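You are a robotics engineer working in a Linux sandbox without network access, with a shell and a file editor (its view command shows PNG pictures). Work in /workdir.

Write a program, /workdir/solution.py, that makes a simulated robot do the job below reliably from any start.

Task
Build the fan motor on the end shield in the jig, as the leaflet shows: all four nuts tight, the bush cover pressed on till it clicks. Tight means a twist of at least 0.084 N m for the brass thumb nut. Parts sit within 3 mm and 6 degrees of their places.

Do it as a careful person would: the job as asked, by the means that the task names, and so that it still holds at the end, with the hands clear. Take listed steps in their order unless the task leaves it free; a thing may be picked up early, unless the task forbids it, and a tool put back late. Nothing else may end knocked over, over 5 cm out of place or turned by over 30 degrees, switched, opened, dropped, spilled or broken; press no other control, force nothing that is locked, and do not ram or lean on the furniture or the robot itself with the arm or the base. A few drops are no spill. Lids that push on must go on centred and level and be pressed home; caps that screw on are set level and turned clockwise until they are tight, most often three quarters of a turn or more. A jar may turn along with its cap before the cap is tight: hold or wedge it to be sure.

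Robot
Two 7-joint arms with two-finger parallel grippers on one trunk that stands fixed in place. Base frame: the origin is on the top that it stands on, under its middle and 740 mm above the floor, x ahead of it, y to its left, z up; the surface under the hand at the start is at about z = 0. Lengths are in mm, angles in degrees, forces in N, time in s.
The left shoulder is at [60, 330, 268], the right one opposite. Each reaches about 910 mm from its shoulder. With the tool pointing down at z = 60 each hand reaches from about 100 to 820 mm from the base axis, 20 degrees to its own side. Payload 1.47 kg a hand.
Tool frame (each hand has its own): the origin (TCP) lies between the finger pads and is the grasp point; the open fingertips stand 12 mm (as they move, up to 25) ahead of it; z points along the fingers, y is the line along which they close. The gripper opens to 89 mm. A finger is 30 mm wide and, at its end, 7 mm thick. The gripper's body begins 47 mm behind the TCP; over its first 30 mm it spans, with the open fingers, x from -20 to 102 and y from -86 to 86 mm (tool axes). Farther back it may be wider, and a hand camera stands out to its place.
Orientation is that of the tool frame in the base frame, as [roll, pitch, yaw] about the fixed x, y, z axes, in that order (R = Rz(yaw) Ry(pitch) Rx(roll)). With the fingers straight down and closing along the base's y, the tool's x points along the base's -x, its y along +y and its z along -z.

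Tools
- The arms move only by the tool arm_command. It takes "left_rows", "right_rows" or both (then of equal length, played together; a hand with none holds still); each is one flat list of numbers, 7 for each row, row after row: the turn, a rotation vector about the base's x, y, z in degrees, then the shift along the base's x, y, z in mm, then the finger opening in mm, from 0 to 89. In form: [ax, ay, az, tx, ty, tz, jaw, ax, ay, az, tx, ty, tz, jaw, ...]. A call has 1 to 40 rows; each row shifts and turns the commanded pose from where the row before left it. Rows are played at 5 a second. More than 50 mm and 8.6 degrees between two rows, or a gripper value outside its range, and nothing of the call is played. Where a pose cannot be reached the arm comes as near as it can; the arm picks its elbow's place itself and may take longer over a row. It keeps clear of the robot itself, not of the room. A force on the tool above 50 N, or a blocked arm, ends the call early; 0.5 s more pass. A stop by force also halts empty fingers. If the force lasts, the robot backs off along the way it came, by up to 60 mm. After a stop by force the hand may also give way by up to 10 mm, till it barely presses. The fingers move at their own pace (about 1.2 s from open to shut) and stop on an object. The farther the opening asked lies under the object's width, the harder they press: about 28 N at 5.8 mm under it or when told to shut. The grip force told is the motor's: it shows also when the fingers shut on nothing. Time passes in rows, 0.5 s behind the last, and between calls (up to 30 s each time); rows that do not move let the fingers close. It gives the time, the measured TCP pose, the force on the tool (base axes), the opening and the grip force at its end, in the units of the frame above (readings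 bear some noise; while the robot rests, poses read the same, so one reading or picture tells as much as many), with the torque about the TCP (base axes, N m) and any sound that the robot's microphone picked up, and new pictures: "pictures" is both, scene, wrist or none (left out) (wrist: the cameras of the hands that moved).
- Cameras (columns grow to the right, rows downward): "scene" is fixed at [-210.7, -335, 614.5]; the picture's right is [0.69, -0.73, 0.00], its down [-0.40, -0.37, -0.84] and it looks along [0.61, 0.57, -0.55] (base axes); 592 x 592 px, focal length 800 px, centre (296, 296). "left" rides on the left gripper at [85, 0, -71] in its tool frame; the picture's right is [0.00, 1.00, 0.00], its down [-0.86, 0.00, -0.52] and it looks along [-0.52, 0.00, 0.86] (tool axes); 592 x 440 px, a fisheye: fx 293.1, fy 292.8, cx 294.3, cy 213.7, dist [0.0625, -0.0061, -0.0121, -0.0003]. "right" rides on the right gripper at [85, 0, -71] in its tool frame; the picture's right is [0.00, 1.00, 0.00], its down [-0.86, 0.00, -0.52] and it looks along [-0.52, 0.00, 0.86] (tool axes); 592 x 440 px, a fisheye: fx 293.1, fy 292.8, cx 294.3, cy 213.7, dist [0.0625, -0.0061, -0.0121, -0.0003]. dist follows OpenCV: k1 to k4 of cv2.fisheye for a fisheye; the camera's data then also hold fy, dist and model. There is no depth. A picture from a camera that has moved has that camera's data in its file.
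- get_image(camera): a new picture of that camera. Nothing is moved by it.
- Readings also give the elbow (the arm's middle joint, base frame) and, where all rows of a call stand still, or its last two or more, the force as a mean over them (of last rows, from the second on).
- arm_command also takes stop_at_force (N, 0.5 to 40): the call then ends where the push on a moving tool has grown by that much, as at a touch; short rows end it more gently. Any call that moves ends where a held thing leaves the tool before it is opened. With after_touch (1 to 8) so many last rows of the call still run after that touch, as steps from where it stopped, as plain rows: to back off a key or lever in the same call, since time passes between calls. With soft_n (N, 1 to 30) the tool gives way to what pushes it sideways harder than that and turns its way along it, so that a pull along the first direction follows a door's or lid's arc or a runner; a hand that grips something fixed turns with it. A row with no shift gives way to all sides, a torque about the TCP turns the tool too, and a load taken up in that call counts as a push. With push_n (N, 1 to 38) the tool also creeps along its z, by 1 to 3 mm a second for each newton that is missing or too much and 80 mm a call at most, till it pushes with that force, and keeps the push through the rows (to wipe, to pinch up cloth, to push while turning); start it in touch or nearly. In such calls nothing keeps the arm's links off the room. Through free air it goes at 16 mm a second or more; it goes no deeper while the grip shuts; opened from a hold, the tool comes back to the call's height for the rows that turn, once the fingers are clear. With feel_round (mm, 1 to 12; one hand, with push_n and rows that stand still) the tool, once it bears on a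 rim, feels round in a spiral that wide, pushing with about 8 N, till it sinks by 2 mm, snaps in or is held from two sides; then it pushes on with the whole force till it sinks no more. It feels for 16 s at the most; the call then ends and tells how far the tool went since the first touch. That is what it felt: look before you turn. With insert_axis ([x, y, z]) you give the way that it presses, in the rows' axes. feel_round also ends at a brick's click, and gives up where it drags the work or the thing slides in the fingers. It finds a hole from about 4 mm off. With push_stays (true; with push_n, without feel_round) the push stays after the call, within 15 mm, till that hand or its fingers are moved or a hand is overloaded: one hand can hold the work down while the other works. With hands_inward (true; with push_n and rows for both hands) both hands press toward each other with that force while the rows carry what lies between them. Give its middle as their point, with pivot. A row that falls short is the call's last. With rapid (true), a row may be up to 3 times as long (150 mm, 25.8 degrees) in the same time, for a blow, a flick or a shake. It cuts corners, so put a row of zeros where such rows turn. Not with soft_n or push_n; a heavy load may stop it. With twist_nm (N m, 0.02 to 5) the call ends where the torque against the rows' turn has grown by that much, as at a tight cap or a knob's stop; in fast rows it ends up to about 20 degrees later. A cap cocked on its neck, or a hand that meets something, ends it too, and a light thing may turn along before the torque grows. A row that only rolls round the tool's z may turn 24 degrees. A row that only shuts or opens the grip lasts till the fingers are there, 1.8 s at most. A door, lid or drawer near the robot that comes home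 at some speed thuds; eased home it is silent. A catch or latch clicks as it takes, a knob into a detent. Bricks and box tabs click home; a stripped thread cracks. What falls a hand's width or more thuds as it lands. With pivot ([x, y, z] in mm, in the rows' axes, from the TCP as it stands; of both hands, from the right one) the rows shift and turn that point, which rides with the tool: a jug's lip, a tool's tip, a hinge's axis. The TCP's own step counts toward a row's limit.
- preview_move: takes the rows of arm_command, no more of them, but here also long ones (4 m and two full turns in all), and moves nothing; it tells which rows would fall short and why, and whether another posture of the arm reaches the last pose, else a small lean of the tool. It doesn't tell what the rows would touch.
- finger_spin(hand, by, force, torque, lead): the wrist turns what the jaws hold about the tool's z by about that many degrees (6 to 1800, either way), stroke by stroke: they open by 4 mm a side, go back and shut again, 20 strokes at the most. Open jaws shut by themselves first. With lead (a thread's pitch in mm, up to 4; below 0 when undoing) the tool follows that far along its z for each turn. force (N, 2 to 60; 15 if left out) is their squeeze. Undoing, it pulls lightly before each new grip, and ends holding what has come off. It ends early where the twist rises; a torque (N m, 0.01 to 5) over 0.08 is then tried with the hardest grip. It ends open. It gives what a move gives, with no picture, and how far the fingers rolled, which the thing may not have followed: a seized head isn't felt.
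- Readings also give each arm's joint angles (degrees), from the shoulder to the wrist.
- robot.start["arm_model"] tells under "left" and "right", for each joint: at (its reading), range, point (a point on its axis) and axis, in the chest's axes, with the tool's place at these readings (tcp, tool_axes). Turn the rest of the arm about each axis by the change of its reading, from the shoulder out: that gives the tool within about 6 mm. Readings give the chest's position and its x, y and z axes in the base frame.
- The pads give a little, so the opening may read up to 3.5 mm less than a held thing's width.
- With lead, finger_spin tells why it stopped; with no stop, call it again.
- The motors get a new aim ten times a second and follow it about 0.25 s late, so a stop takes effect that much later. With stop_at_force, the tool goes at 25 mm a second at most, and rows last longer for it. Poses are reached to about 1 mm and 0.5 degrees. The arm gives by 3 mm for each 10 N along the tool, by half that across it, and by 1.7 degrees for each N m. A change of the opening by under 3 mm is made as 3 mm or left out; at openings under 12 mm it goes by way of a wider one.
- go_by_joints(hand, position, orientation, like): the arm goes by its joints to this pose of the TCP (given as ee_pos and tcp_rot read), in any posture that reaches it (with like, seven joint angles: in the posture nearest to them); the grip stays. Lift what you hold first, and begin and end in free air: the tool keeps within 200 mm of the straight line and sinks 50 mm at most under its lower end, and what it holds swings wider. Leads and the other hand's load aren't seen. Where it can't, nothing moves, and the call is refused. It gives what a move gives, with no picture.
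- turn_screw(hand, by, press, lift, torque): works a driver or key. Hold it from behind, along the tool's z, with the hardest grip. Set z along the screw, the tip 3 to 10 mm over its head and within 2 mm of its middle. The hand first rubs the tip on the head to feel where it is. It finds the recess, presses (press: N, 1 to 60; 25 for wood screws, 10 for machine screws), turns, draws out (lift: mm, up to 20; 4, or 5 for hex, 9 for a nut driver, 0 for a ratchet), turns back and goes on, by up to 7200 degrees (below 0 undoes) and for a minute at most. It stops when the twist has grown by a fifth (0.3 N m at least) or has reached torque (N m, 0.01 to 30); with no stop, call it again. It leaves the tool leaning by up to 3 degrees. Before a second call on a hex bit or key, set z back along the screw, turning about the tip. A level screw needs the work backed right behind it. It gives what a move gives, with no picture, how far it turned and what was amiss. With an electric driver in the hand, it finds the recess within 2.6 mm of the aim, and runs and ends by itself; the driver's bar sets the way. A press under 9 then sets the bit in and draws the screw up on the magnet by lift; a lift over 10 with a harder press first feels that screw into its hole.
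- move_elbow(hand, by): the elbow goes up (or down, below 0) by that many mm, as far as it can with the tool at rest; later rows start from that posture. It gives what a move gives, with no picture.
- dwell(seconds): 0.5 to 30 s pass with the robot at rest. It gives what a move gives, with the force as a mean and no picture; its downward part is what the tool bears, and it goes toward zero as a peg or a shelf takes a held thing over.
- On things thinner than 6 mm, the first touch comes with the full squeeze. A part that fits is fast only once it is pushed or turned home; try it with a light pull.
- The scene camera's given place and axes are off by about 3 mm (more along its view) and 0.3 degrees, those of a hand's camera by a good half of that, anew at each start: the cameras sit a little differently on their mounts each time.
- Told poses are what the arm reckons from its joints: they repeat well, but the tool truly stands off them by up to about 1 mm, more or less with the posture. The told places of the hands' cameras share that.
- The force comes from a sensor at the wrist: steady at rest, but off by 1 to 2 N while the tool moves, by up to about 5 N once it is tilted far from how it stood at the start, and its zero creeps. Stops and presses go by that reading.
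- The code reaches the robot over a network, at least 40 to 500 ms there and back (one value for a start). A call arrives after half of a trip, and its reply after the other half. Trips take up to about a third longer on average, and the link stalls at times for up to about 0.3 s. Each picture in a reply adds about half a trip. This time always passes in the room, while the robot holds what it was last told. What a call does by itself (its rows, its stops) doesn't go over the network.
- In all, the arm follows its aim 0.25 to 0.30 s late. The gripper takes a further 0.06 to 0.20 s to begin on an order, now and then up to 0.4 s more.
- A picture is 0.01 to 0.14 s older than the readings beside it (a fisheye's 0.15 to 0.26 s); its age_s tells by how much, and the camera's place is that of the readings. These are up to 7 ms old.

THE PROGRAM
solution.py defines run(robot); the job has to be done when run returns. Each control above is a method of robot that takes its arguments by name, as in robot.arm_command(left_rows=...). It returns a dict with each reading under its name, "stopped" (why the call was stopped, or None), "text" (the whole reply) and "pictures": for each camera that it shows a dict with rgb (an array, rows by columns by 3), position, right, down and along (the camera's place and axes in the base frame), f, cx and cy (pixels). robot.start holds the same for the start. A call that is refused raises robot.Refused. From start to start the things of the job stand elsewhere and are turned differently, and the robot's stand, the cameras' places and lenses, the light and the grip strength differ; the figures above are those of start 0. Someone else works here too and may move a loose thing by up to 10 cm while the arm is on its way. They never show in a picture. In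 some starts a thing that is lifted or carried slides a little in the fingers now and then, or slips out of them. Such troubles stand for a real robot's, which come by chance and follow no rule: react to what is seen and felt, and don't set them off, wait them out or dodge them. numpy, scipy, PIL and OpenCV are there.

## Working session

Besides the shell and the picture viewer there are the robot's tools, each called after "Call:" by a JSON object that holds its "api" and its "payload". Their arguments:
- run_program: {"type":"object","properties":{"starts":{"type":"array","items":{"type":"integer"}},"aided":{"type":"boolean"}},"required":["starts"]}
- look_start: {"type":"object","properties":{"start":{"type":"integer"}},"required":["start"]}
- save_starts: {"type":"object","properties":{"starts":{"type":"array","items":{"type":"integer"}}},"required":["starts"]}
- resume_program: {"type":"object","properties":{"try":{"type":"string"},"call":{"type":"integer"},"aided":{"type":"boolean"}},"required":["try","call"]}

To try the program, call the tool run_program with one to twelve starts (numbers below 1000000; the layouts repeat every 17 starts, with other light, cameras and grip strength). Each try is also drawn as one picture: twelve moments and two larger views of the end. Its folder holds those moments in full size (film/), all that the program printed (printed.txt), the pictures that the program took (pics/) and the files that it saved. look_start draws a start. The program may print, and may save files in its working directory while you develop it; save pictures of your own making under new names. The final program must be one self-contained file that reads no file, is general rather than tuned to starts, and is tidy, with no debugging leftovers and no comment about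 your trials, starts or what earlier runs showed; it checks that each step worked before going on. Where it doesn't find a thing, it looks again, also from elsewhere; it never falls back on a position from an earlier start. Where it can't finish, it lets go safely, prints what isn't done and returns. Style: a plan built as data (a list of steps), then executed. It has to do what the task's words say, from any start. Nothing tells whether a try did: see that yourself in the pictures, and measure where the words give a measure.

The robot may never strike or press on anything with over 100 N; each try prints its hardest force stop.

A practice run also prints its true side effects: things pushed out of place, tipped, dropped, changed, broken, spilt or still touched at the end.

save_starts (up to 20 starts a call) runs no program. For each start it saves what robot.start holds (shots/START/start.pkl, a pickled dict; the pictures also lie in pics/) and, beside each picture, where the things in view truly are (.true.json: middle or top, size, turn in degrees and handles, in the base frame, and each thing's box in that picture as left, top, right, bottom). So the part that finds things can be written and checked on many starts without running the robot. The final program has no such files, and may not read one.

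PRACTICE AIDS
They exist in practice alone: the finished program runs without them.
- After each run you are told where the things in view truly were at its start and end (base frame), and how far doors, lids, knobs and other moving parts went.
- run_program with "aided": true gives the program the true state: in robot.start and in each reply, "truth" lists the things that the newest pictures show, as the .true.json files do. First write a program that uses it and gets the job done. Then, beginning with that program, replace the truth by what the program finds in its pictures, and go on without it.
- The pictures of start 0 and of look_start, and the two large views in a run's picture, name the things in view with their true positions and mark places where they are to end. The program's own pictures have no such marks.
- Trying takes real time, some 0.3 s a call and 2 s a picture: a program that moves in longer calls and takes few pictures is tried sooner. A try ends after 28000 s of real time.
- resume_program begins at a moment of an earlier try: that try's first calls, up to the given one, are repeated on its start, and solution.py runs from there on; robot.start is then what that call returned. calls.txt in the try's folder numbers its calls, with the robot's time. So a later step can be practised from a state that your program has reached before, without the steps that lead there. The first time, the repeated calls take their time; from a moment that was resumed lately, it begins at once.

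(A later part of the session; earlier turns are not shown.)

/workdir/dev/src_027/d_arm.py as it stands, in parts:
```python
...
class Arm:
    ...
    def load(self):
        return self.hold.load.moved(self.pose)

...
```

Call:
{"api": "run_program", "payload": {"starts": [347,351,353,355,356,519,520,512,513,514,510,511], "aided": false}}

```text
start 347: the program ran to its end; ended at 1807 s after 793 calls; force stops 0; side effects: none; picture: runs/027_start347/film.png
truly, at the start (base frame, mm): bronze bush middle [246.0, 417.0, 7.0], turned 166.0 degrees; felt oil ring middle [420.0, 439.0, 23.0], turned -90.0 degrees; bronze bush middle [268.0, 9.0, 7.0], turned 23.0 degrees; felt oil ring middle [420.0, 384.0, 23.0], turned -90.0 degrees; wound stator middle [427.0, 62.0, 21.0], turned -81.0 degrees; cage rotor middle [289.0, 375.0, 50.0], turned 83.0 degrees; blue spacer middle [438.0, 536.0, 6.0], turned 16.0 degrees; red fibre washer middle [420.0, 329.0, 22.0], turned -90.0 degrees; front end shield middle [203.0, 264.0, 13.0], turned -100.0 degrees; white shaft collar middle [317.0, -34.0, 8.0], turned 126.0 degrees; box capacitor middle [370.0, -11.0, 16.0], turned -77.0 degrees; brass thumb nut middle [400.0, 203.0, 7.0], turned 30.0 degrees; brass thumb nut middle [199.0, -216.0, 7.0], turned 101.0 degrees; brass thumb nut middle [537.0, -90.0, 7.0], turned -115.0 degrees; brass thumb nut middle [217.0, 37.0, 7.0], turned -149.0 degrees; black bush cover middle [155.0, 189.0, 8.0], turned 25.0 degrees
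truly, at the end (base frame, mm): wound stator middle [300.0, 164.0, 52.0], turned -90.0 degrees; cage rotor middle [300.0, 164.0, 76.0], turned 69.0 degrees; front end shield middle [300.0, 164.0, 76.0], turned -90.0 degrees; white shaft collar middle [300.0, 164.0, 109.0], turned -174.0 degrees; box capacitor middle [346.0, 163.0, 40.0], turned -90.0 degrees; brass thumb nut middle [323.0, 187.0, 92.0], turned -107.0 degrees; brass thumb nut middle [323.0, 141.0, 92.0], turned 52.0 degrees; brass thumb nut middle [277.0, 187.0, 92.0], turned -68.0 degrees; brass thumb nut middle [277.0, 141.0, 92.0], turned -32.0 degrees; black bush cover middle [300.0, 164.0, 92.0], turned -35.0 degrees

start 351: the program ran to its end; ended at 776 s after 361 calls; force stops 0; side effects: fm rear tipped; fm rear was pushed out of place; picture: runs/027_start351/film.png
truly, at the start (base frame, mm): bronze bush middle [422.0, 437.0, 7.0], turned -122.0 degrees; felt oil ring middle [607.0, 296.0, 23.0], turned -135.0 degrees; bronze bush middle [467.0, 262.0, 7.0], turned 128.0 degrees; felt oil ring middle [569.0, 257.0, 23.0], turned -135.0 degrees; wound stator middle [364.0, 394.0, 21.0], turned -122.0 degrees; cage rotor middle [307.0, 329.0, 50.0], turned 155.0 degrees; blue spacer middle [277.0, 94.0, 6.0], turned -139.0 degrees; red fibre washer middle [530.0, 218.0, 22.0], turned -135.0 degrees; front end shield middle [245.0, -11.0, 13.0], turned -89.0 degrees; white shaft collar middle [200.0, -79.0, 8.0], turned -126.0 degrees; box capacitor middle [108.0, 46.0, 16.0], turned 52.0 degrees; brass thumb nut middle [376.0, 60.0, 7.0], turned -73.0 degrees; brass thumb nut middle [283.0, 53.0, 7.0], turned -169.0 degrees; brass thumb nut middle [436.0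, 206.0, 7.0], turned 58.0 degrees; brass thumb nut middle [114.0, -95.0, 7.0], turned 122.0 degrees; black bush cover middle [185.0, 204.0, 8.0], turned 23.0 degrees
truly, at the end (base frame, mm): bronze bush middle [422.0, 437.0, 7.0], turned -122.0 degrees; felt oil ring middle [607.0, 296.0, 23.0], turned -135.0 degrees; felt oil ring middle [340.0, 167.0, 50.0], turned 151.0 degrees; wound stator middle [305.0, 167.0, 57.0], turned 125.0 degrees; cage rotor middle [274.0, 149.0, 53.0], turned 108.0 degrees; blue spacer middle [253.0, 109.0, 6.0], turned 17.0 degrees; red fibre washer middle [530.0, 218.0, 22.0], turned -135.0 degrees; front end shield middle [245.0, -11.0, 13.0], turned -89.0 degrees; white shaft collar middle [200.0, -79.0, 8.0], turned -126.0 degrees; box capacitor middle [348.0, 139.0, 54.0], turned -146.0 degrees; brass thumb nut middle [376.0, 60.0, 7.0], turned -73.0 degrees; brass thumb nut middle [283.0, 53.0, 7.0], turned -169.0 degrees; brass thumb nut middle [436.0, 206.0, 7.0], turned 58.0 degrees; brass thumb nut middle [114.0, -95.0, 7.0], turned 122.0 degrees; black bush cover middle [185.0, 204.0, 8.0], turned 23.0 degrees; fan motor leaflet middle [538.0, -55.0, 133.0], turned -133.0 degrees
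Taking it anew: the bush has slipped.
Trying again: the rotor has slipped.
Trying again: the spacer does not go down into its seat.
Trying again: the spacer has slipped.
Trying again: the fingers met something at the spacer.
Trying again: the fingers met something at the spacer.
Trying again: the fingers met something at the spacer.
Trying again: the fingers met something at the spacer.
Trying again: the fingers met something at the spacer.
Trying again: the fingers met something at the spacer.
Stopped: the fingers met something at the spacer. Not fitted: spacer, washer, front shield, nut, nut, nut, nut, bush, felt ring, cover, collar.

start 353: the program ran to its end; ended at 1797 s after 799 calls; force stops 0; side effects: none; picture: runs/027_start353/film.png
truly, at the start (base frame, mm): bronze bush middle [266.0, -133.0, 7.0], turned -35.0 degrees; felt oil ring middle [369.0, 289.0, 23.0], turned -97.0 degrees; bronze bush middle [100.0, 256.0, 7.0], turned 40.0 degrees; felt oil ring middle [370.0, 234.0, 23.0], turned -90.0 degrees; wound stator middle [503.0, 302.0, 21.0], turned -174.0 degrees; cage rotor middle [217.0, 346.0, 50.0], turned -96.0 degrees; blue spacer middle [309.0, 180.0, 6.0], turned 159.0 degrees; red fibre washer middle [370.0, 179.0, 22.0], turned -90.0 degrees; front end shield middle [228.0, 181.0, 13.0], turned -114.0 degrees; white shaft collar middle [358.0, 4.0, 8.0], turned -91.0 degrees; box capacitor middle [212.0, -164.0, 16.0], turned -52.0 degrees; brass thumb nut middle [83.0, 177.0, 7.0], turned -58.0 degrees; brass thumb nut middle [281.0, -278.0, 7.0], turned -30.0 degrees; brass thumb nut middle [306.0, -203.0, 7.0], turned 135.0 degrees; brass thumb nut middle [220.0, 115.0, 7.0], turned 70.0 degrees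; black bush cover middle [379.0, -361.0, 8.0], turned 72.0 degrees
truly, at the end (base frame, mm): felt oil ring middle [250.0, 15.0, 92.0], turned 105.0 degrees; bronze bush middle [250.0, 15.0, 90.0], turned 172.0 degrees; wound stator middle [250.0, 15.0, 52.0], turned -180.0 degrees; cage rotor middle [250.0, 15.0, 76.0], turned 174.0 degrees; front end shield middle [250.0, 15.0, 76.0], turned -90.0 degrees; white shaft collar middle [249.0, 15.0, 109.0], turned -17.0 degrees; box capacitor middle [296.0, 14.0, 40.0], turned -90.0 degrees; brass thumb nut middle [273.0, -9.0, 92.0], turned 85.0 degrees; brass thumb nut middle [227.0, 37.0, 92.0], turned -42.0 degrees; brass thumb nut middle [273.0, 37.0, 92.0], turned -27.0 degrees; brass thumb nut middle [227.0, -9.0, 92.0], turned -33.0 degrees; black bush cover middle [250.0, 15.0, 92.0], turned 163.0 degrees
Trying again: the nut has slipped.
Taking it anew: the felt ring has slipped.

start 355: the program ran to its end; ended at 1788 s after 808 calls; force stops 0; side effects: none; picture: runs/027_start355/film.png
truly, at the start (base frame, mm): bronze bush middle [427.0, 383.0, 7.0], turned 66.0 degrees; felt oil ring middle [370.0, 589.0, 23.0], turned -90.0 degrees; bronze bush middle [157.0, 246.0, 7.0], turned -152.0 degrees; felt oil ring middle [370.0, 534.0, 23.0], turned -90.0 degrees; wound stator middle [28.0, 498.0, 21.0], turned 166.0 degrees; cage rotor middle [106.0, 502.0, 50.0], turned -50.0 degrees; blue spacer middle [403.0, 338.0, 6.0], turned -21.0 degrees; red fibre washer middle [370.0, 479.0, 22.0], turned -90.0 degrees; front end shield middle [181.0, -26.0, 13.0], turned -74.0 degrees; white shaft collar middle [327.0, 135.0, 8.0], turned 162.0 degrees; box capacitor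 middle [383.0, 77.0, 16.0], turned 141.0 degrees; brass thumb nut middle [162.0, 153.0, 7.0], turned 173.0 degrees; brass thumb nut middle [422.0, 2.0, 7.0], turned -46.0 degrees; brass thumb nut middle [221.0, 440.0, 7.0], turned -19.0 degrees; brass thumb nut middle [288.0, -29.0, 7.0], turned 63.0 degrees; black bush cover middle [270.0, 165.0, 8.0], turned 66.0 degrees
truly, at the end (base frame, mm): wound stator middle [250.0, 314.0, 52.0], turned 0.0 degrees; cage rotor middle [250.0, 314.0, 76.0], turned -125.0 degrees; front end shield middle [250.0, 314.0, 76.0], turned 0.0 degrees; white shaft collar middle [251.0, 315.0, 109.0], turned -175.0 degrees; box capacitor middle [295.0, 315.0, 40.0], turned 90.0 degrees; brass thumb nut middle [226.0, 291.0, 92.0], turned 32.0 degrees; brass thumb nut middle [226.0, 337.0, 92.0], turned -168.0 degrees; brass thumb nut middle [272.0, 291.0, 92.0], turned -51.0 degrees; brass thumb nut middle [272.0, 337.0, 92.0], turned 118.0 degrees; black bush cover middle [250.0, 314.0, 92.0], turned 110.0 degrees; parts bin middle [530.0, -430.0, 63.0], turned -88.0 degrees; rear end shield middle [263.0, 315.0, 58.0], turned -90.0 degrees
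Trying again: the nut has slipped.

start 356: the program ran to its end; ended at 1806 s after 731 calls; force stops 0; side effects: none; picture: runs/027_start356/film.png
truly, at the start (base frame, mm): bronze bush middle [182.0, 219.0, 7.0], turned 94.0 degrees; felt oil ring middle [420.0, 439.0, 23.0], turned -90.0 degrees; bronze bush middle [466.0, 83.0, 7.0], turned -78.0 degrees; felt oil ring middle [420.0, 384.0, 23.0], turned -90.0 degrees; wound stator middle [458.0, 226.0, 21.0], turned -16.0 degrees; cage rotor middle [232.0, 473.0, 50.0], turned 38.0 degrees; blue spacer middle [104.0, 212.0, 6.0], turned -78.0 degrees; red fibre washer middle [420.0, 329.0, 22.0], turned -90.0 degrees; front end shield middle [233.0, 321.0, 13.0], turned -21.0 degrees; white shaft collar middle [243.0, -6.0, 8.0], turned -98.0 degrees; box capacitor middle [356.0, 17.0, 16.0], turned -70.0 degrees; brass thumb nut middle [397.0, -28.0, 7.0], turned 28.0 degrees; brass thumb nut middle [217.0, 59.0, 7.0], turned 28.0 degrees; brass thumb nut middle [282.0, 54.0, 7.0], turned 116.0 degrees; brass thumb nut middle [125.0, 65.0, 7.0], turned -16.0 degrees; black bush cover middle [254.0, -205.0, 8.0], turned 73.0 degrees
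truly, at the end (base frame, mm): wound stator middle [300.0, 164.0, 52.0], turned 180.0 degrees; cage rotor middle [300.0, 164.0, 76.0], turned -8.0 degrees; front end shield middle [300.0, 164.0, 76.0], turned 0.0 degrees; white shaft collar middle [300.0, 164.0, 109.0], turned -39.0 degrees; box capacitor middle [346.0, 163.0, 40.0], turned -90.0 degrees; brass thumb nut middle [323.0, 141.0, 92.0], turned -127.0 degrees; brass thumb nut middle [323.0, 187.0, 92.0], turned -90.0 degrees; brass thumb nut middle [277.0, 141.0, 92.0], turned -92.0 degrees; brass thumb nut middle [277.0, 187.0, 92.0], turned -27.0 degrees; black bush cover middle [300.0, 164.0, 92.0], turned 149.0 degrees

start 519: the program ran to its end; ended at 1809 s after 790 calls; force stops 0; side effects: none; picture: runs/027_start519/film.png
truly, at the start (base frame, mm): bronze bush middle [202.0, 56.0, 7.0], turned 166.0 degrees; felt oil ring middle [420.0, 339.0, 23.0], turned -90.0 degrees; bronze bush middle [355.0, 173.0, 7.0], turned -159.0 degrees; felt oil ring middle [421.0, 284.0, 23.0], turned -71.0 degrees; wound stator middle [134.0, 167.0, 21.0], turned 43.0 degrees; cage rotor middle [404.0, 268.0, 15.0], turned 53.0 degrees; blue spacer middle [459.0, 311.0, 6.0], turned 149.0 degrees; red fibre washer middle [420.0, 229.0, 22.0], turned -90.0 degrees; front end shield middle [213.0, -58.0, 13.0], turned -96.0 degrees; white shaft collar middle [455.0, -303.0, 8.0], turned 147.0 degrees; box capacitor middle [439.0, 61.0, 16.0], turned 21.0 degrees; brass thumb nut middle [345.0, -131.0, 7.0], turned -3.0 degrees; brass thumb nut middle [457.0, -45.0, 7.0], turned 23.0 degrees; brass thumb nut middle [411.0, 107.0, 7.0], turned 11.0 degrees; brass thumb nut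 middle [398.0, -151.0, 7.0], turned -12.0 degrees; black bush cover middle [386.0, -246.0, 8.0], turned -145.0 degrees
truly, at the end (base frame, mm): felt oil ring middle [301.0, 64.0, 92.0], turned 120.0 degrees; bronze bush middle [301.0, 64.0, 91.0], turned 140.0 degrees; wound stator middle [301.0, 65.0, 52.0], turned -1.0 degrees; cage rotor middle [301.0, 64.0, 76.0], turned -80.0 degrees; front end shield middle [301.0, 64.0, 76.0], turned -90.0 degrees; white shaft collar middle [300.0, 64.0, 109.0], turned -123.0 degrees; box capacitor middle [346.0, 65.0, 40.0], turned 90.0 degrees; brass thumb nut middle [277.0, 87.0, 92.0], turned -116.0 degrees; brass thumb nut middle [277.0, 41.0, 92.0], turned -118.0 degrees; brass thumb nut middle [323.0, 87.0, 92.0], turned 41.0 degrees; brass thumb nut middle [323.0, 41.0, 92.0], turned -154.0 degrees; black bush cover middle [301.0, 64.0, 92.0], turned -72.0 degrees
Trying again: the nut has slipped.

start 520: the program ran to its end; ended at 1861 s after 755 calls; force stops 0; side effects: none; picture: runs/027_start520/film.png
truly, at the start (base frame, mm): bronze bush middle [258.0, 213.0, 7.0], turned 141.0 degrees; felt oil ring middle [370.0, 389.0, 23.0], turned -90.0 degrees; bronze bush middle [425.0, 495.0, 7.0], turned 166.0 degrees; felt oil ring middle [370.0, 334.0, 23.0], turned -90.0 degrees; wound stator middle [302.0, 289.0, 21.0], turned 6.0 degrees; cage rotor middle [406.0, 71.0, 15.0], turned -88.0 degrees; blue spacer middle [156.0, 164.0, 6.0], turned 138.0 degrees; red fibre washer middle [370.0, 279.0, 22.0], turned -90.0 degrees; front end shield middle [194.0, -53.0, 13.0], turned -34.0 degrees; white shaft collar middle [112.0, 151.0, 8.0], turned -64.0 degrees; box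 capacitor middle [271.0, -23.0, 16.0], turned 17.0 degrees; brass thumb nut middle [314.0, -41.0, 7.0], turned -113.0 degrees; brass thumb nut middle [67.0, 105.0, 7.0], turned -117.0 degrees; brass thumb nut middle [357.0, 120.0, 7.0], turned -170.0 degrees; brass thumb nut middle [433.0, -17.0, 7.0], turned 124.0 degrees; black bush cover middle [384.0, -170.0, 8.0], turned -140.0 degrees
truly, at the end (base frame, mm): wound stator middle [251.0, 115.0, 52.0], turned 0.0 degrees; cage rotor middle [250.0, 114.0, 76.0], turned -32.0 degrees; blue spacer middle [251.0, 114.0, 70.0], turned 100.0 degrees; front end shield middle [250.0, 114.0, 76.0], turned 0.0 degrees; white shaft collar middle [250.0, 114.0, 109.0], turned -34.0 degrees; box capacitor middle [296.0, 115.0, 40.0], turned 90.0 degrees; brass thumb nut middle [273.0, 138.0, 92.0], turned -24.0 degrees; brass thumb nut middle [227.0, 137.0, 92.0], turned -147.0 degrees; brass thumb nut middle [227.0, 91.0, 92.0], turned 25.0 degrees; brass thumb nut middle [273.0, 92.0, 92.0], turned -57.0 degrees; black bush cover middle [250.0, 114.0, 92.0], turned -80.0 degrees

start 512: the program ran to its end; ended at 448 s after 274 calls; force stops 0; side effects: none; picture: runs/027_start512/film.png
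truly, at the start (base frame, mm): bronze bush middle [322.0, 382.0, 7.0], turned -69.0 degrees; felt oil ring middle [420.0, 339.0, 23.0], turned -90.0 degrees; bronze bush middle [491.0, 391.0, 7.0], turned 141.0 degrees; felt oil ring middle [420.0, 284.0, 23.0], turned -90.0 degrees; wound stator middle [436.0, 69.0, 21.0], turned -165.0 degrees; cage rotor middle [339.0, 226.0, 15.0], turned -179.0 degrees; blue spacer middle [517.0, 350.0, 6.0], turned -153.0 degrees; red fibre washer middle [420.0, 229.0, 22.0], turned -90.0 degrees; front end shield middle [107.0, 8.0, 13.0], turned 52.0 degrees; white shaft collar middle [238.0, -68.0, 8.0], turned 18.0 degrees; box capacitor middle [124.0, -205.0, 16.0], turned 14.0 degrees; brass thumb nut middle [342.0, -97.0, 7.0], turned -132.0 degrees; brass thumb nut middle [279.0, -152.0, 7.0], turned -180.0 degrees; brass thumb nut middle [474.0, -109.0, 7.0], turned 55.0 degrees; brass thumb nut middle [400.0, -132.0, 7.0], turned 98.0 degrees; black bush cover middle [290.0, -235.0, 8.0], turned 8.0 degrees
truly, at the end (base frame, mm): bronze bush middle [371.0, 426.0, 7.0], turned -74.0 degrees; felt oil ring middle [420.0, 339.0, 23.0], turned -90.0 degrees; bronze bush middle [300.0, 64.0, 31.0], turned 37.0 degrees; felt oil ring middle [300.0, 64.0, 32.0], turned -178.0 degrees; wound stator middle [300.0, 64.0, 52.0], turned -91.0 degrees; cage rotor middle [404.0, 29.0, 16.0], turned -169.0 degrees; blue spacer middle [517.0, 350.0, 6.0], turned -153.0 degrees; red fibre washer middle [420.0, 229.0, 22.0], turned -90.0 degrees; front end shield middle [107.0, 8.0, 13.0], turned 52.0 degrees; white shaft collar middle [238.0, -68.0, 8.0], turned 18.0 degrees; box capacitor middle [345.0, 64.0, 40.0], turned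 90.0 degrees; brass thumb nut middle [342.0, -97.0, 7.0], turned -132.0 degrees; brass thumb nut middle [279.0, -152.0, 7.0], turned -180.0 degrees; brass thumb nut middle [474.0, -109.0, 7.0], turned 55.0 degrees; brass thumb nut middle [400.0, -132.0, 7.0], turned 98.0 degrees; black bush cover middle [290.0, -235.0, 8.0], turned 8.0 degrees
Trying again: the fingers did not close on the bush.
Trying again: the rotor has slipped.
Trying again: the rotor has slipped.
Trying again: the rotor is out of reach.
Trying again: the rotor is out of reach.
Trying again: the rotor is out of reach.
Trying again: the rotor is out of reach.
Trying again: the rotor is out of reach.
Trying again: the rotor is out of reach.
Stopped: the rotor is out of reach. Not fitted: rotor, spacer, washer, front shield, nut, nut, nut, nut, bush, felt ring, cover, collar.

start 513: the program ran to its end; ended at 1966 s after 819 calls; force stops 0; side effects: none; picture: runs/027_start513/film.png
truly, at the start (base frame, mm): bronze bush middle [418.0, 159.0, 7.0], turned -42.0 degrees; felt oil ring middle [370.0, 489.0, 23.0], turned -97.0 degrees; bronze bush middle [175.0, 231.0, 7.0], turned -97.0 degrees; felt oil ring middle [370.0, 434.0, 23.0], turned -90.0 degrees; wound stator middle [462.0, 530.0, 21.0], turned 55.0 degrees; cage rotor middle [310.0, 473.0, 50.0], turned 69.0 degrees; blue spacer middle [416.0, 230.0, 6.0], turned -9.0 degrees; red fibre washer middle [370.0, 379.0, 22.0], turned -90.0 degrees; front end shield middle [238.0, 379.0, 13.0], turned -115.0 degrees; white shaft collar middle [259.0, 80.0, 8.0], turned 109.0 degrees; box capacitor middle [253.0, 33.0, 16.0], turned 31.0 degrees; brass thumb nut middle [393.0, 318.0, 7.0], turned -94.0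 degrees; brass thumb nut middle [303.0, 86.0, 7.0], turned -172.0 degrees; brass thumb nut middle [102.0, 183.0, 7.0], turned -143.0 degrees; brass thumb nut middle [387.0, 67.0, 7.0], turned -97.0 degrees; black bush cover middle [396.0, -84.0, 8.0], turned 48.0 degrees
truly, at the end (base frame, mm): wound stator middle [250.0, 214.0, 52.0], turned 0.0 degrees; cage rotor middle [250.0, 214.0, 76.0], turned 42.0 degrees; front end shield middle [250.0, 214.0, 76.0], turned -90.0 degrees; white shaft collar middle [250.0, 214.0, 109.0], turned 154.0 degrees; box capacitor middle [296.0, 214.0, 40.0], turned 90.0 degrees; brass thumb nut middle [227.0, 190.0, 92.0], turned 74.0 degrees; brass thumb nut middle [273.0, 191.0, 92.0], turned -86.0 degrees; brass thumb nut middle [273.0, 237.0, 92.0], turned -76.0 degrees; brass thumb nut middle [227.0, 236.0, 92.0], turned 25.0 degrees; black bush cover middle [250.0, 214.0, 92.0], turned 94.0 degrees; parts bin middle [530.0, -530.0, 63.0], turned -88.0 degrees
Trying again: the nut has slipped.

start 514: the simulator could not run this start; take another

start 510: the program ran to its end; ended at 1890 s after 869 calls; force stops 0; side effects: none; picture: runs/027_start510/film.png
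truly, at the start (base frame, mm): bronze bush middle [481.0, 313.0, 7.0], turned 42.0 degrees; felt oil ring middle [420.0, 539.0, 23.0], turned -90.0 degrees; bronze bush middle [218.0, 439.0, 7.0], turned -13.0 degrees; felt oil ring middle [420.0, 484.0, 23.0], turned -90.0 degrees; wound stator middle [295.0, 611.0, 21.0], turned -144.0 degrees; cage rotor middle [201.0, 354.0, 50.0], turned -20.0 degrees; blue spacer middle [472.0, 206.0, 6.0], turned 69.0 degrees; red fibre washer middle [420.0, 429.0, 22.0], turned -90.0 degrees; front end shield middle [356.0, 47.0, 13.0], turned 53.0 degrees; white shaft collar middle [365.0, 139.0, 8.0], turned 116.0 degrees; box capacitor middle [362.0, 429.0, 16.0], turned -116.0 degrees; brass thumb nut middle [435.0, -57.0, 7.0], turned 103.0 degrees; brass thumb nut middle [231.0, -35.0, 7.0], turned 96.0 degrees; brass thumb nut middle [286.0, 140.0, 7.0], turned 2.0 degrees; brass thumb nut middle [83.0, 137.0, 7.0], turned -33.0 degrees; black bush cover middle [174.0, 169.0, 8.0], turned -139.0 degrees
truly, at the end (base frame, mm): wound stator middle [300.0, 264.0, 52.0], turned 180.0 degrees; cage rotor middle [301.0, 264.0, 76.0], turned -34.0 degrees; front end shield middle [300.0, 264.0, 76.0], turned 90.0 degrees; white shaft collar middle [301.0, 264.0, 109.0], turned 145.0 degrees; box capacitor middle [346.0, 264.0, 40.0], turned 90.0 degrees; brass thumb nut middle [277.0, 287.0, 92.0], turned -132.0 degrees; brass thumb nut middle [323.0, 287.0, 92.0], turned 120.0 degrees; brass thumb nut middle [277.0, 241.0, 92.0], turned -13.0 degrees; brass thumb nut middle [323.0, 241.0, 92.0], turned 45.0 degrees; black bush cover middle [300.0, 264.0, 92.0], turned -49.0 degrees; parts bin middle [580.0, -480.0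, 63.0], turned -88.0 degrees; rear end shield middle [314.0, 264.0, 58.0], turned -90.0 degrees
Trying again: the nut has slipped.
Trying again: the left arm does not get there.

start 511: the program ran to its end; ended at 2087 s after 761 calls; force stops 0; side effects: none; picture: runs/027_start511/film.png
truly, at the start (base frame, mm): bronze bush middle [259.0, -176.0, 7.0], turned 9.0 degrees; felt oil ring middle [370.0, 289.0, 23.0], turned -90.0 degrees; bronze bush middle [225.0, -99.0, 7.0], turned 45.0 degrees; felt oil ring middle [370.0, 234.0, 23.0], turned -90.0 degrees; wound stator middle [278.0, 166.0, 21.0], turned -69.0 degrees; cage rotor middle [109.0, 252.0, 50.0], turned -158.0 degrees; blue spacer middle [431.0, 240.0, 6.0], turned -87.0 degrees; red fibre washer middle [370.0, 179.0, 22.0], turned -90.0 degrees; front end shield middle [131.0, 88.0, 13.0], turned 136.0 degrees; white shaft collar middle [398.0, -253.0, 8.0], turned -118.0 degrees; box capacitor middle [385.0, 29.0, 16.0], turned -172.0 degrees; brass thumb nut middle [233.0, -334.0, 7.0], turned 111.0 degrees; brass thumb nut middle [408.0, 91.0, 7.0], turned -76.0 degrees; brass thumb nut middle [315.0, -213.0, 7.0], turned -156.0 degrees; brass thumb nut middle [355.0, 90.0, 7.0], turned -79.0 degrees; black bush cover middle [191.0, -152.0, 8.0], turned -108.0 degrees
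truly, at the end (base frame, mm): bronze bush middle [250.0, 13.0, 91.0], turned 47.0 degrees; felt oil ring middle [250.0, 14.0, 92.0], turned -105.0 degrees; wound stator middle [251.0, 14.0, 52.0], turned -90.0 degrees; cage rotor middle [250.0, 13.0, 76.0], turned -111.0 degrees; front end shield middle [250.0, 14.0, 76.0], turned 180.0 degrees; white shaft collar middle [250.0, 13.0, 109.0], turned -43.0 degrees; box capacitor middle [296.0, 14.0, 40.0], turned -90.0 degrees; brass thumb nut middle [273.0, -9.0, 92.0], turned -21.0 degrees; brass thumb nut middle [273.0, 37.0, 92.0], turned -30.0 degrees; brass thumb nut middle [227.0, 37.0, 92.0], turned -5.0 degrees; brass thumb nut middle [227.0, -9.0, 93.0], turned 11.0 degrees; black bush cover middle [250.0, 14.0, 92.0], turned -153.0 degrees
```

```bash
cd /workdir; ls runs/027_start351 runs/027_start512; cat runs/027_start351/calls.txt | wc -l
```

```text
runs/027_start351:
calls.txt
film
film.png
pics
printed.txt
solution.py

runs/027_start512:
calls.txt
film
film.png
pics
printed.txt
solution.py
361
```

View /workdir/runs/027_start351/film.png

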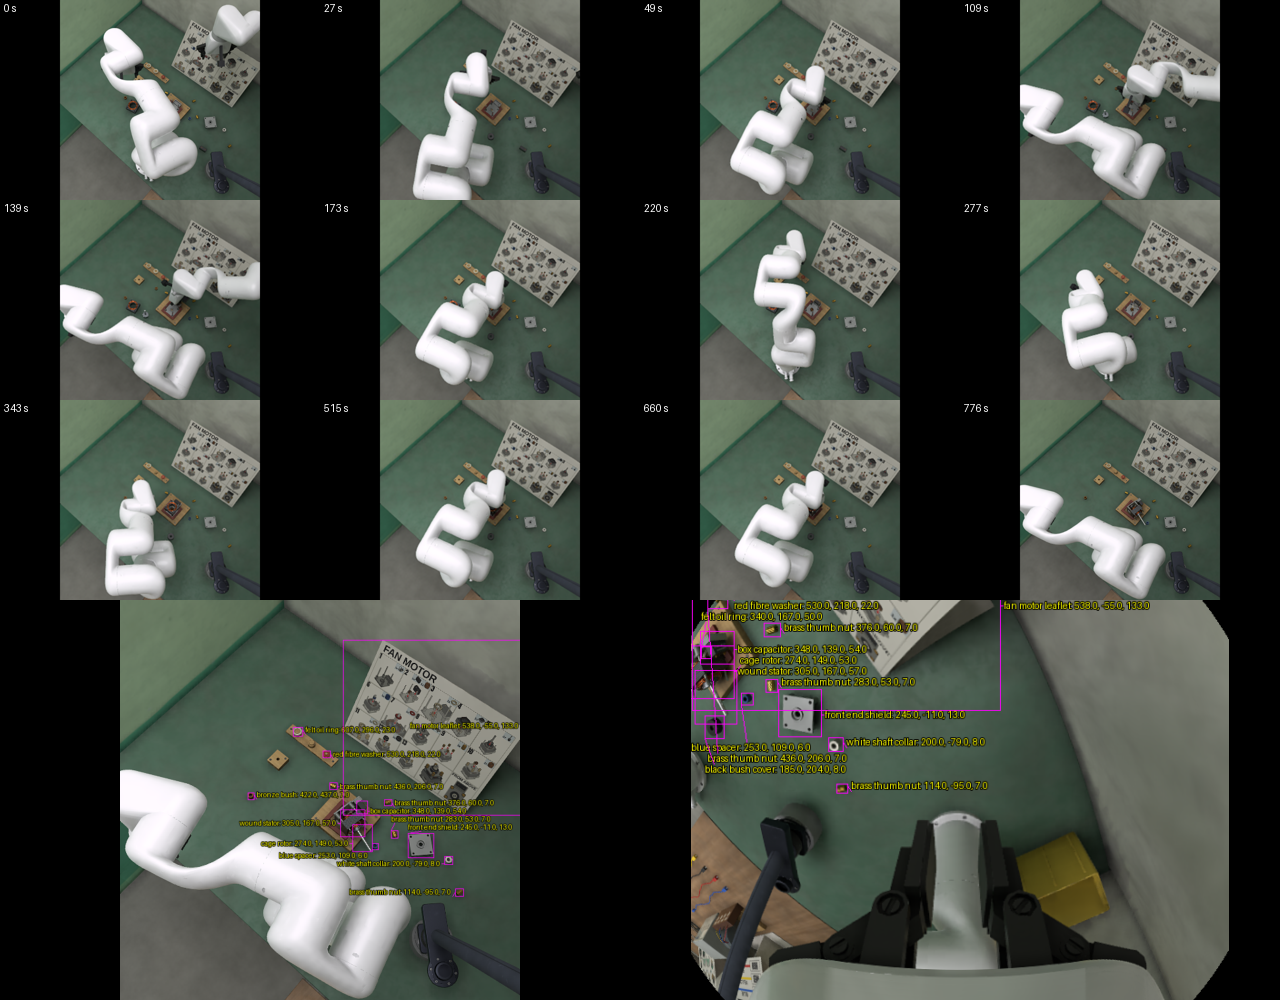

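View /workdir/runs/027_start512/film.png

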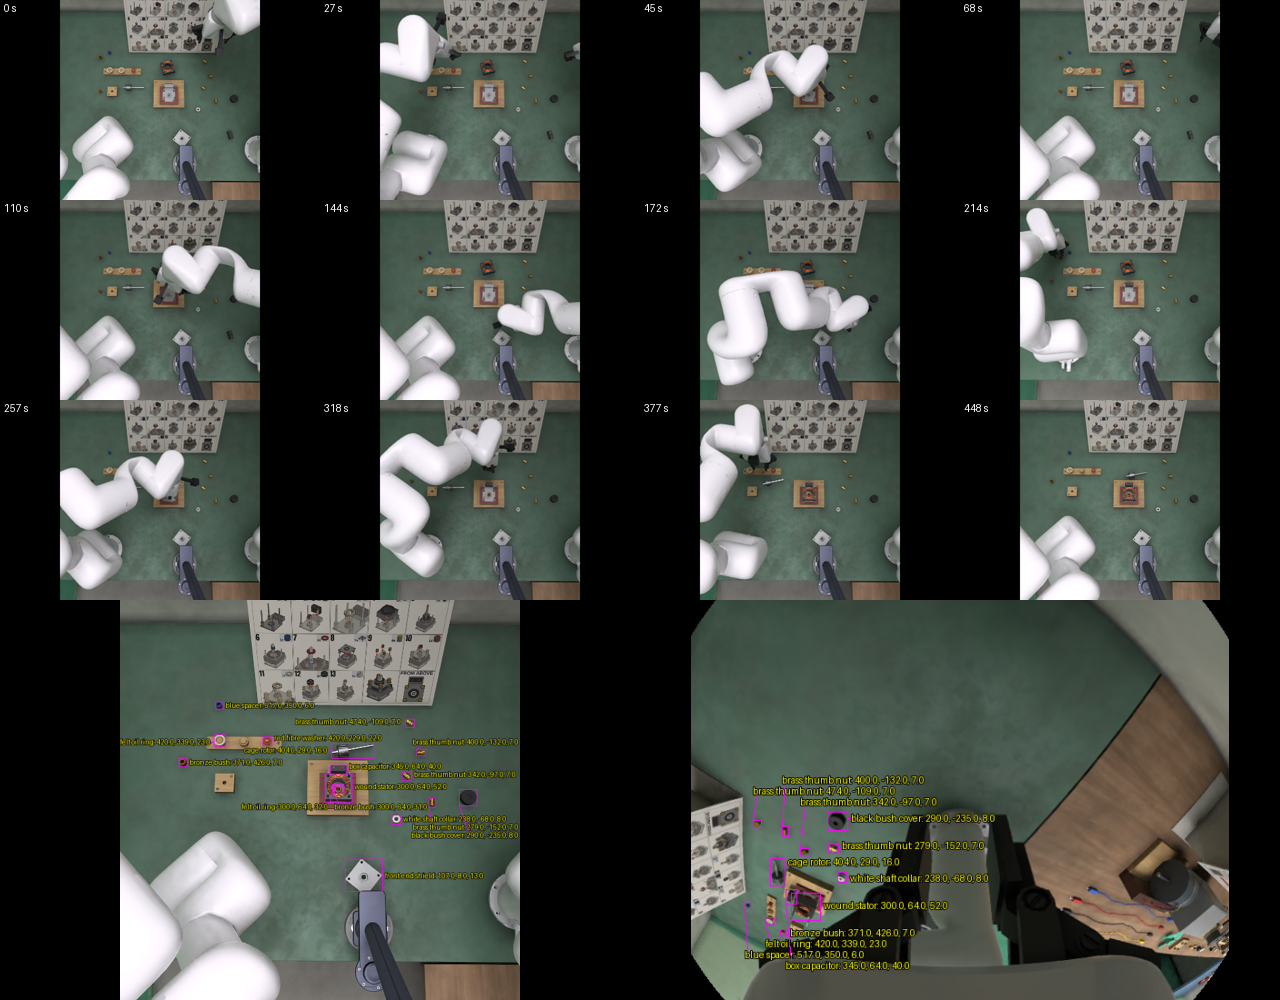

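```bash
cd /workdir; ls runs/027_start351/pics/*.png | xargs -n1 basename | tr '\n' ' '; echo; ls runs/027_start351/film; python3 - <<'E'
import cv2,glob,numpy as np,json,os
fs=[f for f in sorted(glob.glob('/workdir/runs/027_start351/pics/*.png')) if int(os.path.basename(f)[:3])>60]
ims=[]
for f in fs[:20]:
    im=cv2.resize(cv2.imread(f),(355,264),interpolation=cv2.INTER_AREA); j=json.load(open(f[:-4]+'.json'))
    cv2.putText(im,os.path.basename(f)[:5]+' '+str([round(x) for x in j['position']]),(3,14),0,.45,(0,255,255),1); ims.append(im)
while len(ims)%4: ims.append(0*ims[0])
cv2.imwrite('/tmp/o.png',np.vstack([np.hstack(ims[i:i+4]) for i in range(0,len(ims),4)]))
E
grep -v preview runs/027_start351/calls.txt | sed -n '50,260p' | awk '{printf "%s:%s%s ", $1,$2,($4=="arm_command"?"":"J")}'
```

```text
000_left.png 000_right.png 000_scene.png 008_left.png 010_left.png 013_right.png 015_right.png 030_left.png 037_left.png 041_left.png 046_left.png 056_right.png 064_right.png 069_right.png 073_right.png 083_right.png 095_right.png 115_left.png 125_left.png 156_left.png 161_left.png 173_left.png 193_left.png 203_left.png 218_left.png 231_left.png 238_left.png 247_left.png 264_left.png 279_left.png 294_left.png 314_left.png 323_left.png 329_left.png 336_left.png 342_left.png 355_left.png 361_left.png 372_left.png 377_left.png 382_left.png 389_left.png 394_left.png 399_left.png 
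00_0s.png
01_27s.png
02_49s.png
03_109s.png
04_139s.png
05_173s.png
06_220s.png
07_277s.png
08_343s.png
09_515s.png
10_660s.png
11_776s.png
73:127.9 74:129.8 76:131.2J 77:132.6J 78:133.7 79:134.7 80:138.6 81:141.7 82:143.3 83:146.0 85:147.8J 86:149.1J 87:150.5J 90:152.5 92:154.0J 93:155.5J 94:156.8J 95:157.8 97:162.1 98:163.6 99:164.8 100:166.5 102:167.8 103:169.4J 104:170.5 105:171.6 106:173.0 107:174.2 108:175.5 109:176.6 111:183.0 112:185.0 113:186.3 114:193.6 115:194.5 116:196.1 117:197.4 118:198.6 119:201.7 120:203.6 121:206.4 122:207.7 125:209.4 127:210.4 128:211.9J 129:214.0J 130:214.9 131:216.7 134:219.6J 135:220.7 137:223.4J 138:226.1 139:227.9 140:229.2 141:230.9 143:232.2 144:233.7J 145:235.1J 146:236.2 147:237.2 148:240.9 149:243.1 150:244.6 151:262.1 152:263.0 153:265.1 154:266.4 155:267.7 156:270.0 157:272.6 160:274.7 162:277.0J 163:278.1 165:286.1 166:288.1 167:289.3 168:291.6 170:292.9 171:295.0J 172:296.1 173:297.4 174:299.1 175:307.9 176:325.2 177:327.7 178:330.4 179:331.3 182:333.4 184:334.9J 185:335.9 187:342.6 188:343.9 189:345.2 190:347.2 192:349.4 194:351.1J 195:352.7J 196:353.7 197:354.8 198:357.4 200:358.7 201:360.2J 202:361.8J 203:362.9 205:369.5 206:371.0 207:372.3 208:374.3 210:375.4 211:376.9J 212:378.0 213:379.1 214:381.4 215:387.4 216:404.6 217:406.0 218:423.3 219:424.6 220:441.9 221:443.1 222:445.7 224:446.8 225:447.6 226:448.7 227:450.6 228:453.6 229:460.2 230:477.4 231:478.7 232:496.0 233:497.3 234:514.5 235:515.9 236:518.7 238:521.6J 239:522.6 240:523.7 241:526.0 242:532.0 243:549.8 244:551.2 245:568.5 246:569.7 247:587.0 248:588.1 249:591.0 251:593.8J 252:594.8 253:595.9 254:598.2 255:604.5 256:622.3 257:623.6 258:640.9 259:642.3 260:659.5 261:661.2 262:662.9 263:664.0 266:665.6 268:667.7J 269:668.8 270:669.9 272:674.1 273:675.4 274:676.7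 275:678.3 277:679.7 278:681.6J 279:682.7 280:684.0 281:685.4 282:686.3 284:687.3 285:688.4 286:689.9 287:691.3 288:692.2 290:695.0J 291:696.1 292:697.5 293:698.8 294:699.7 296:702.5J 297:703.6 298:704.9 299:706.5 300:707.4 303:709.3J 305:711.5 307:712.6 308:714.5 309:715.5 310:716.6 312:719.2 314:720.5 315:722.5 316:723.5 318:725.9 319:726.8 320:727.6 321:729.9 322:731.2 326:732.8 328:736.6 329:737.9 331:739.2 333:743.0 334:744.2 336:745.5 338:749.3 
```

View /tmp/o.png

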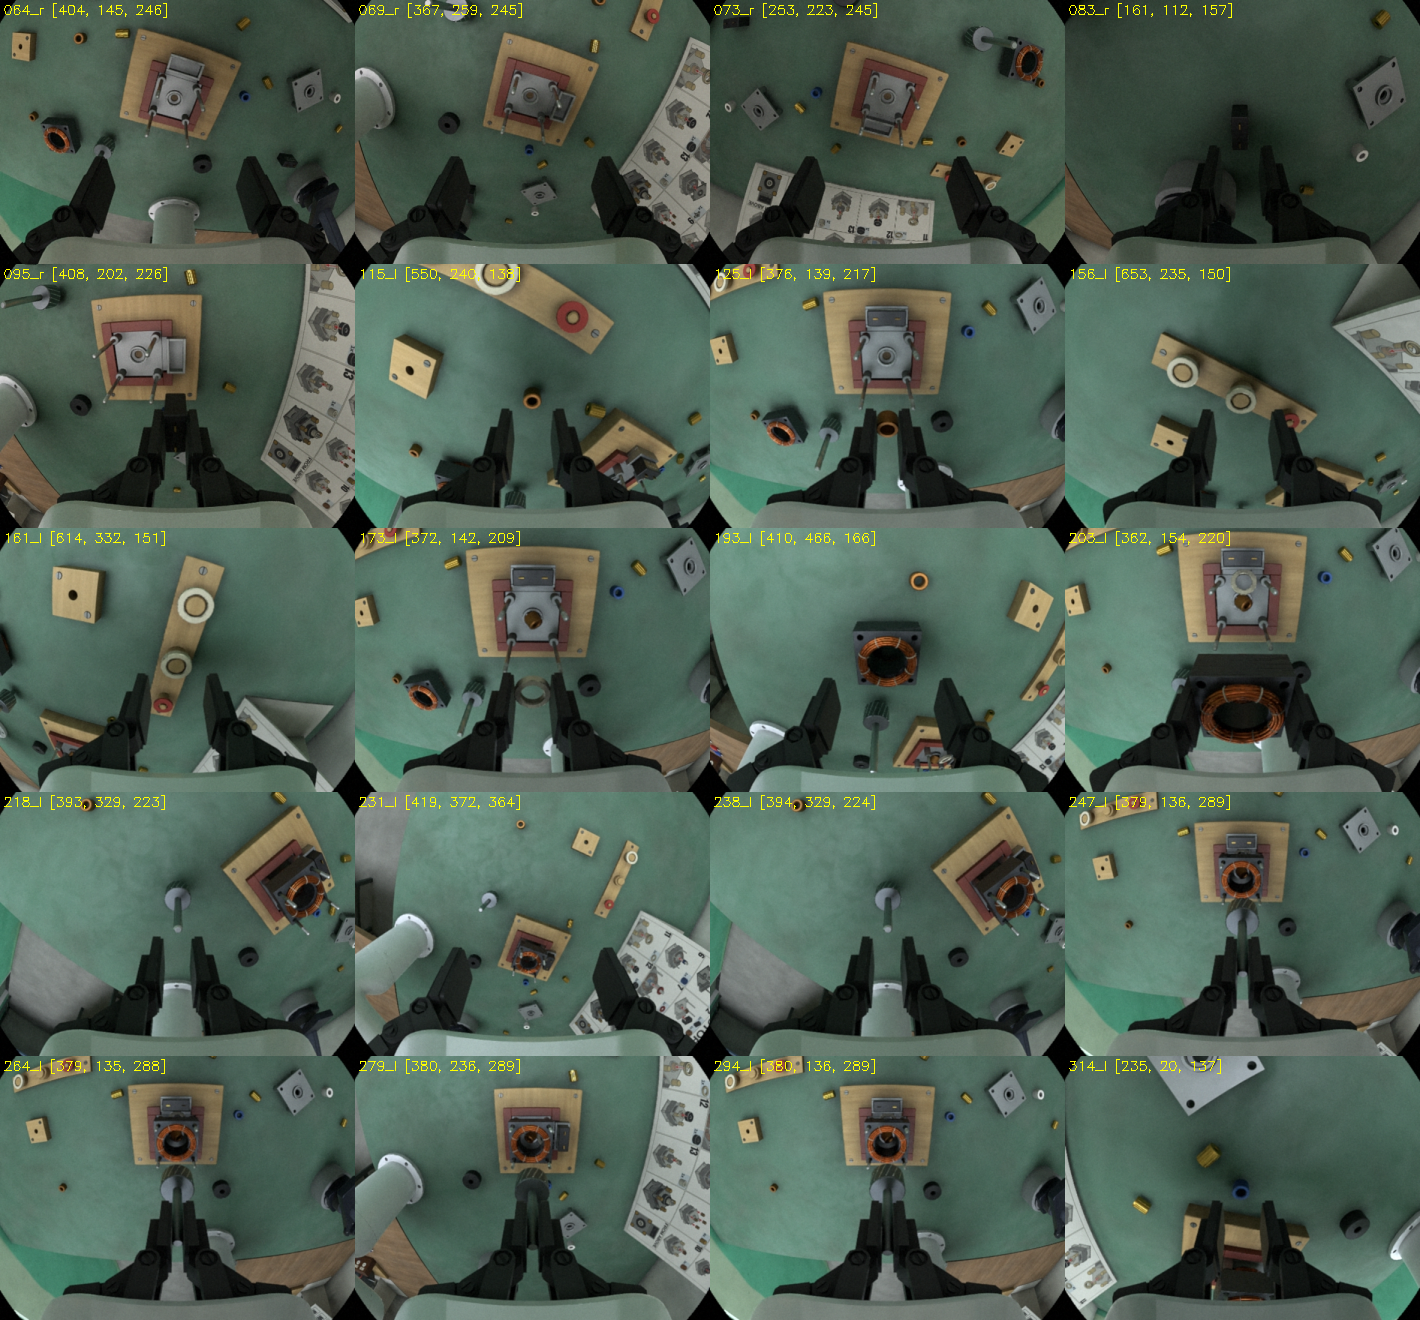

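```bash
cd /workdir; python3 - <<'E'
import cv2,glob,numpy as np,json,os
ims=[]
for n,c in (('125',(295,150)),('173',(297,150)),('203',(298,122)),('247',(293,140)),('294',(297,140)),('323',(297,140))):
    im=cv2.imread(f'/workdir/runs/027_start351/pics/{n}_left.png'); h=55
    im=cv2.resize(im[c[1]-h:c[1]+h,c[0]-h:c[0]+h],(400,400),interpolation=cv2.INTER_CUBIC); im=(255*(im/255.)**.75).astype(np.uint8)
    cv2.putText(im,n,(3,14),0,.5,(0,255,255),1); ims.append(im)
cv2.imwrite('/tmp/o.png',np.vstack([np.hstack(ims[:3]),np.hstack(ims[3:])]))
E
sed -n 90,125p runs/027_start351/calls.txt | tr '\n' ';'; cat runs/027_start512/printed.txt | head -3; ls runs/027_start512/pics/*.png | xargs -n1 basename | tr '\n' ' '
```

```text
90 152.5 s arm_command;91 152.7 s preview_move;92 154.0 s go_by_joints;93 155.5 s go_by_joints;94 156.8 s go_by_joints;95 157.8 s arm_command;96 159.4 s preview_move;97 162.1 s arm_command;98 163.6 s arm_command;99 164.8 s arm_command;100 166.5 s arm_command;101 166.7 s preview_move;102 167.8 s arm_command;103 169.4 s go_by_joints;104 170.5 s arm_command;105 171.6 s arm_command;106 173.0 s arm_command;107 174.2 s arm_command;108 175.5 s arm_command;109 176.6 s arm_command;110 176.8 s preview_move;111 183.0 s arm_command;112 185.0 s arm_command;113 186.3 s arm_command;114 193.6 s arm_command;115 194.5 s arm_command;116 196.1 s arm_command;117 197.4 s arm_command;118 198.6 s arm_command;119 201.7 s arm_command;120 203.6 s arm_command;121 206.4 s arm_command;122 207.7 s arm_command;123 208.0 s preview_move;124 208.1 s preview_move;125 209.4 s arm_command;Trying again: the fingers did not close on the bush.
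Trying again: the rotor has slipped.
Trying again: the rotor has slipped.
000_left.png 000_right.png 000_scene.png 008_left.png 010_left.png 013_right.png 015_right.png 029_left.png 037_left.png 041_left.png 046_left.png 056_right.png 063_right.png 068_right.png 072_right.png 087_right.png 117_left.png 128_left.png 143_left.png 156_left.png 166_left.png 188_left.png 192_left.png 201_left.png 220_left.png 230_left.png 245_left.png 259_left.png 267_left.png 280_left.png 288_left.png 307_left.png 
```

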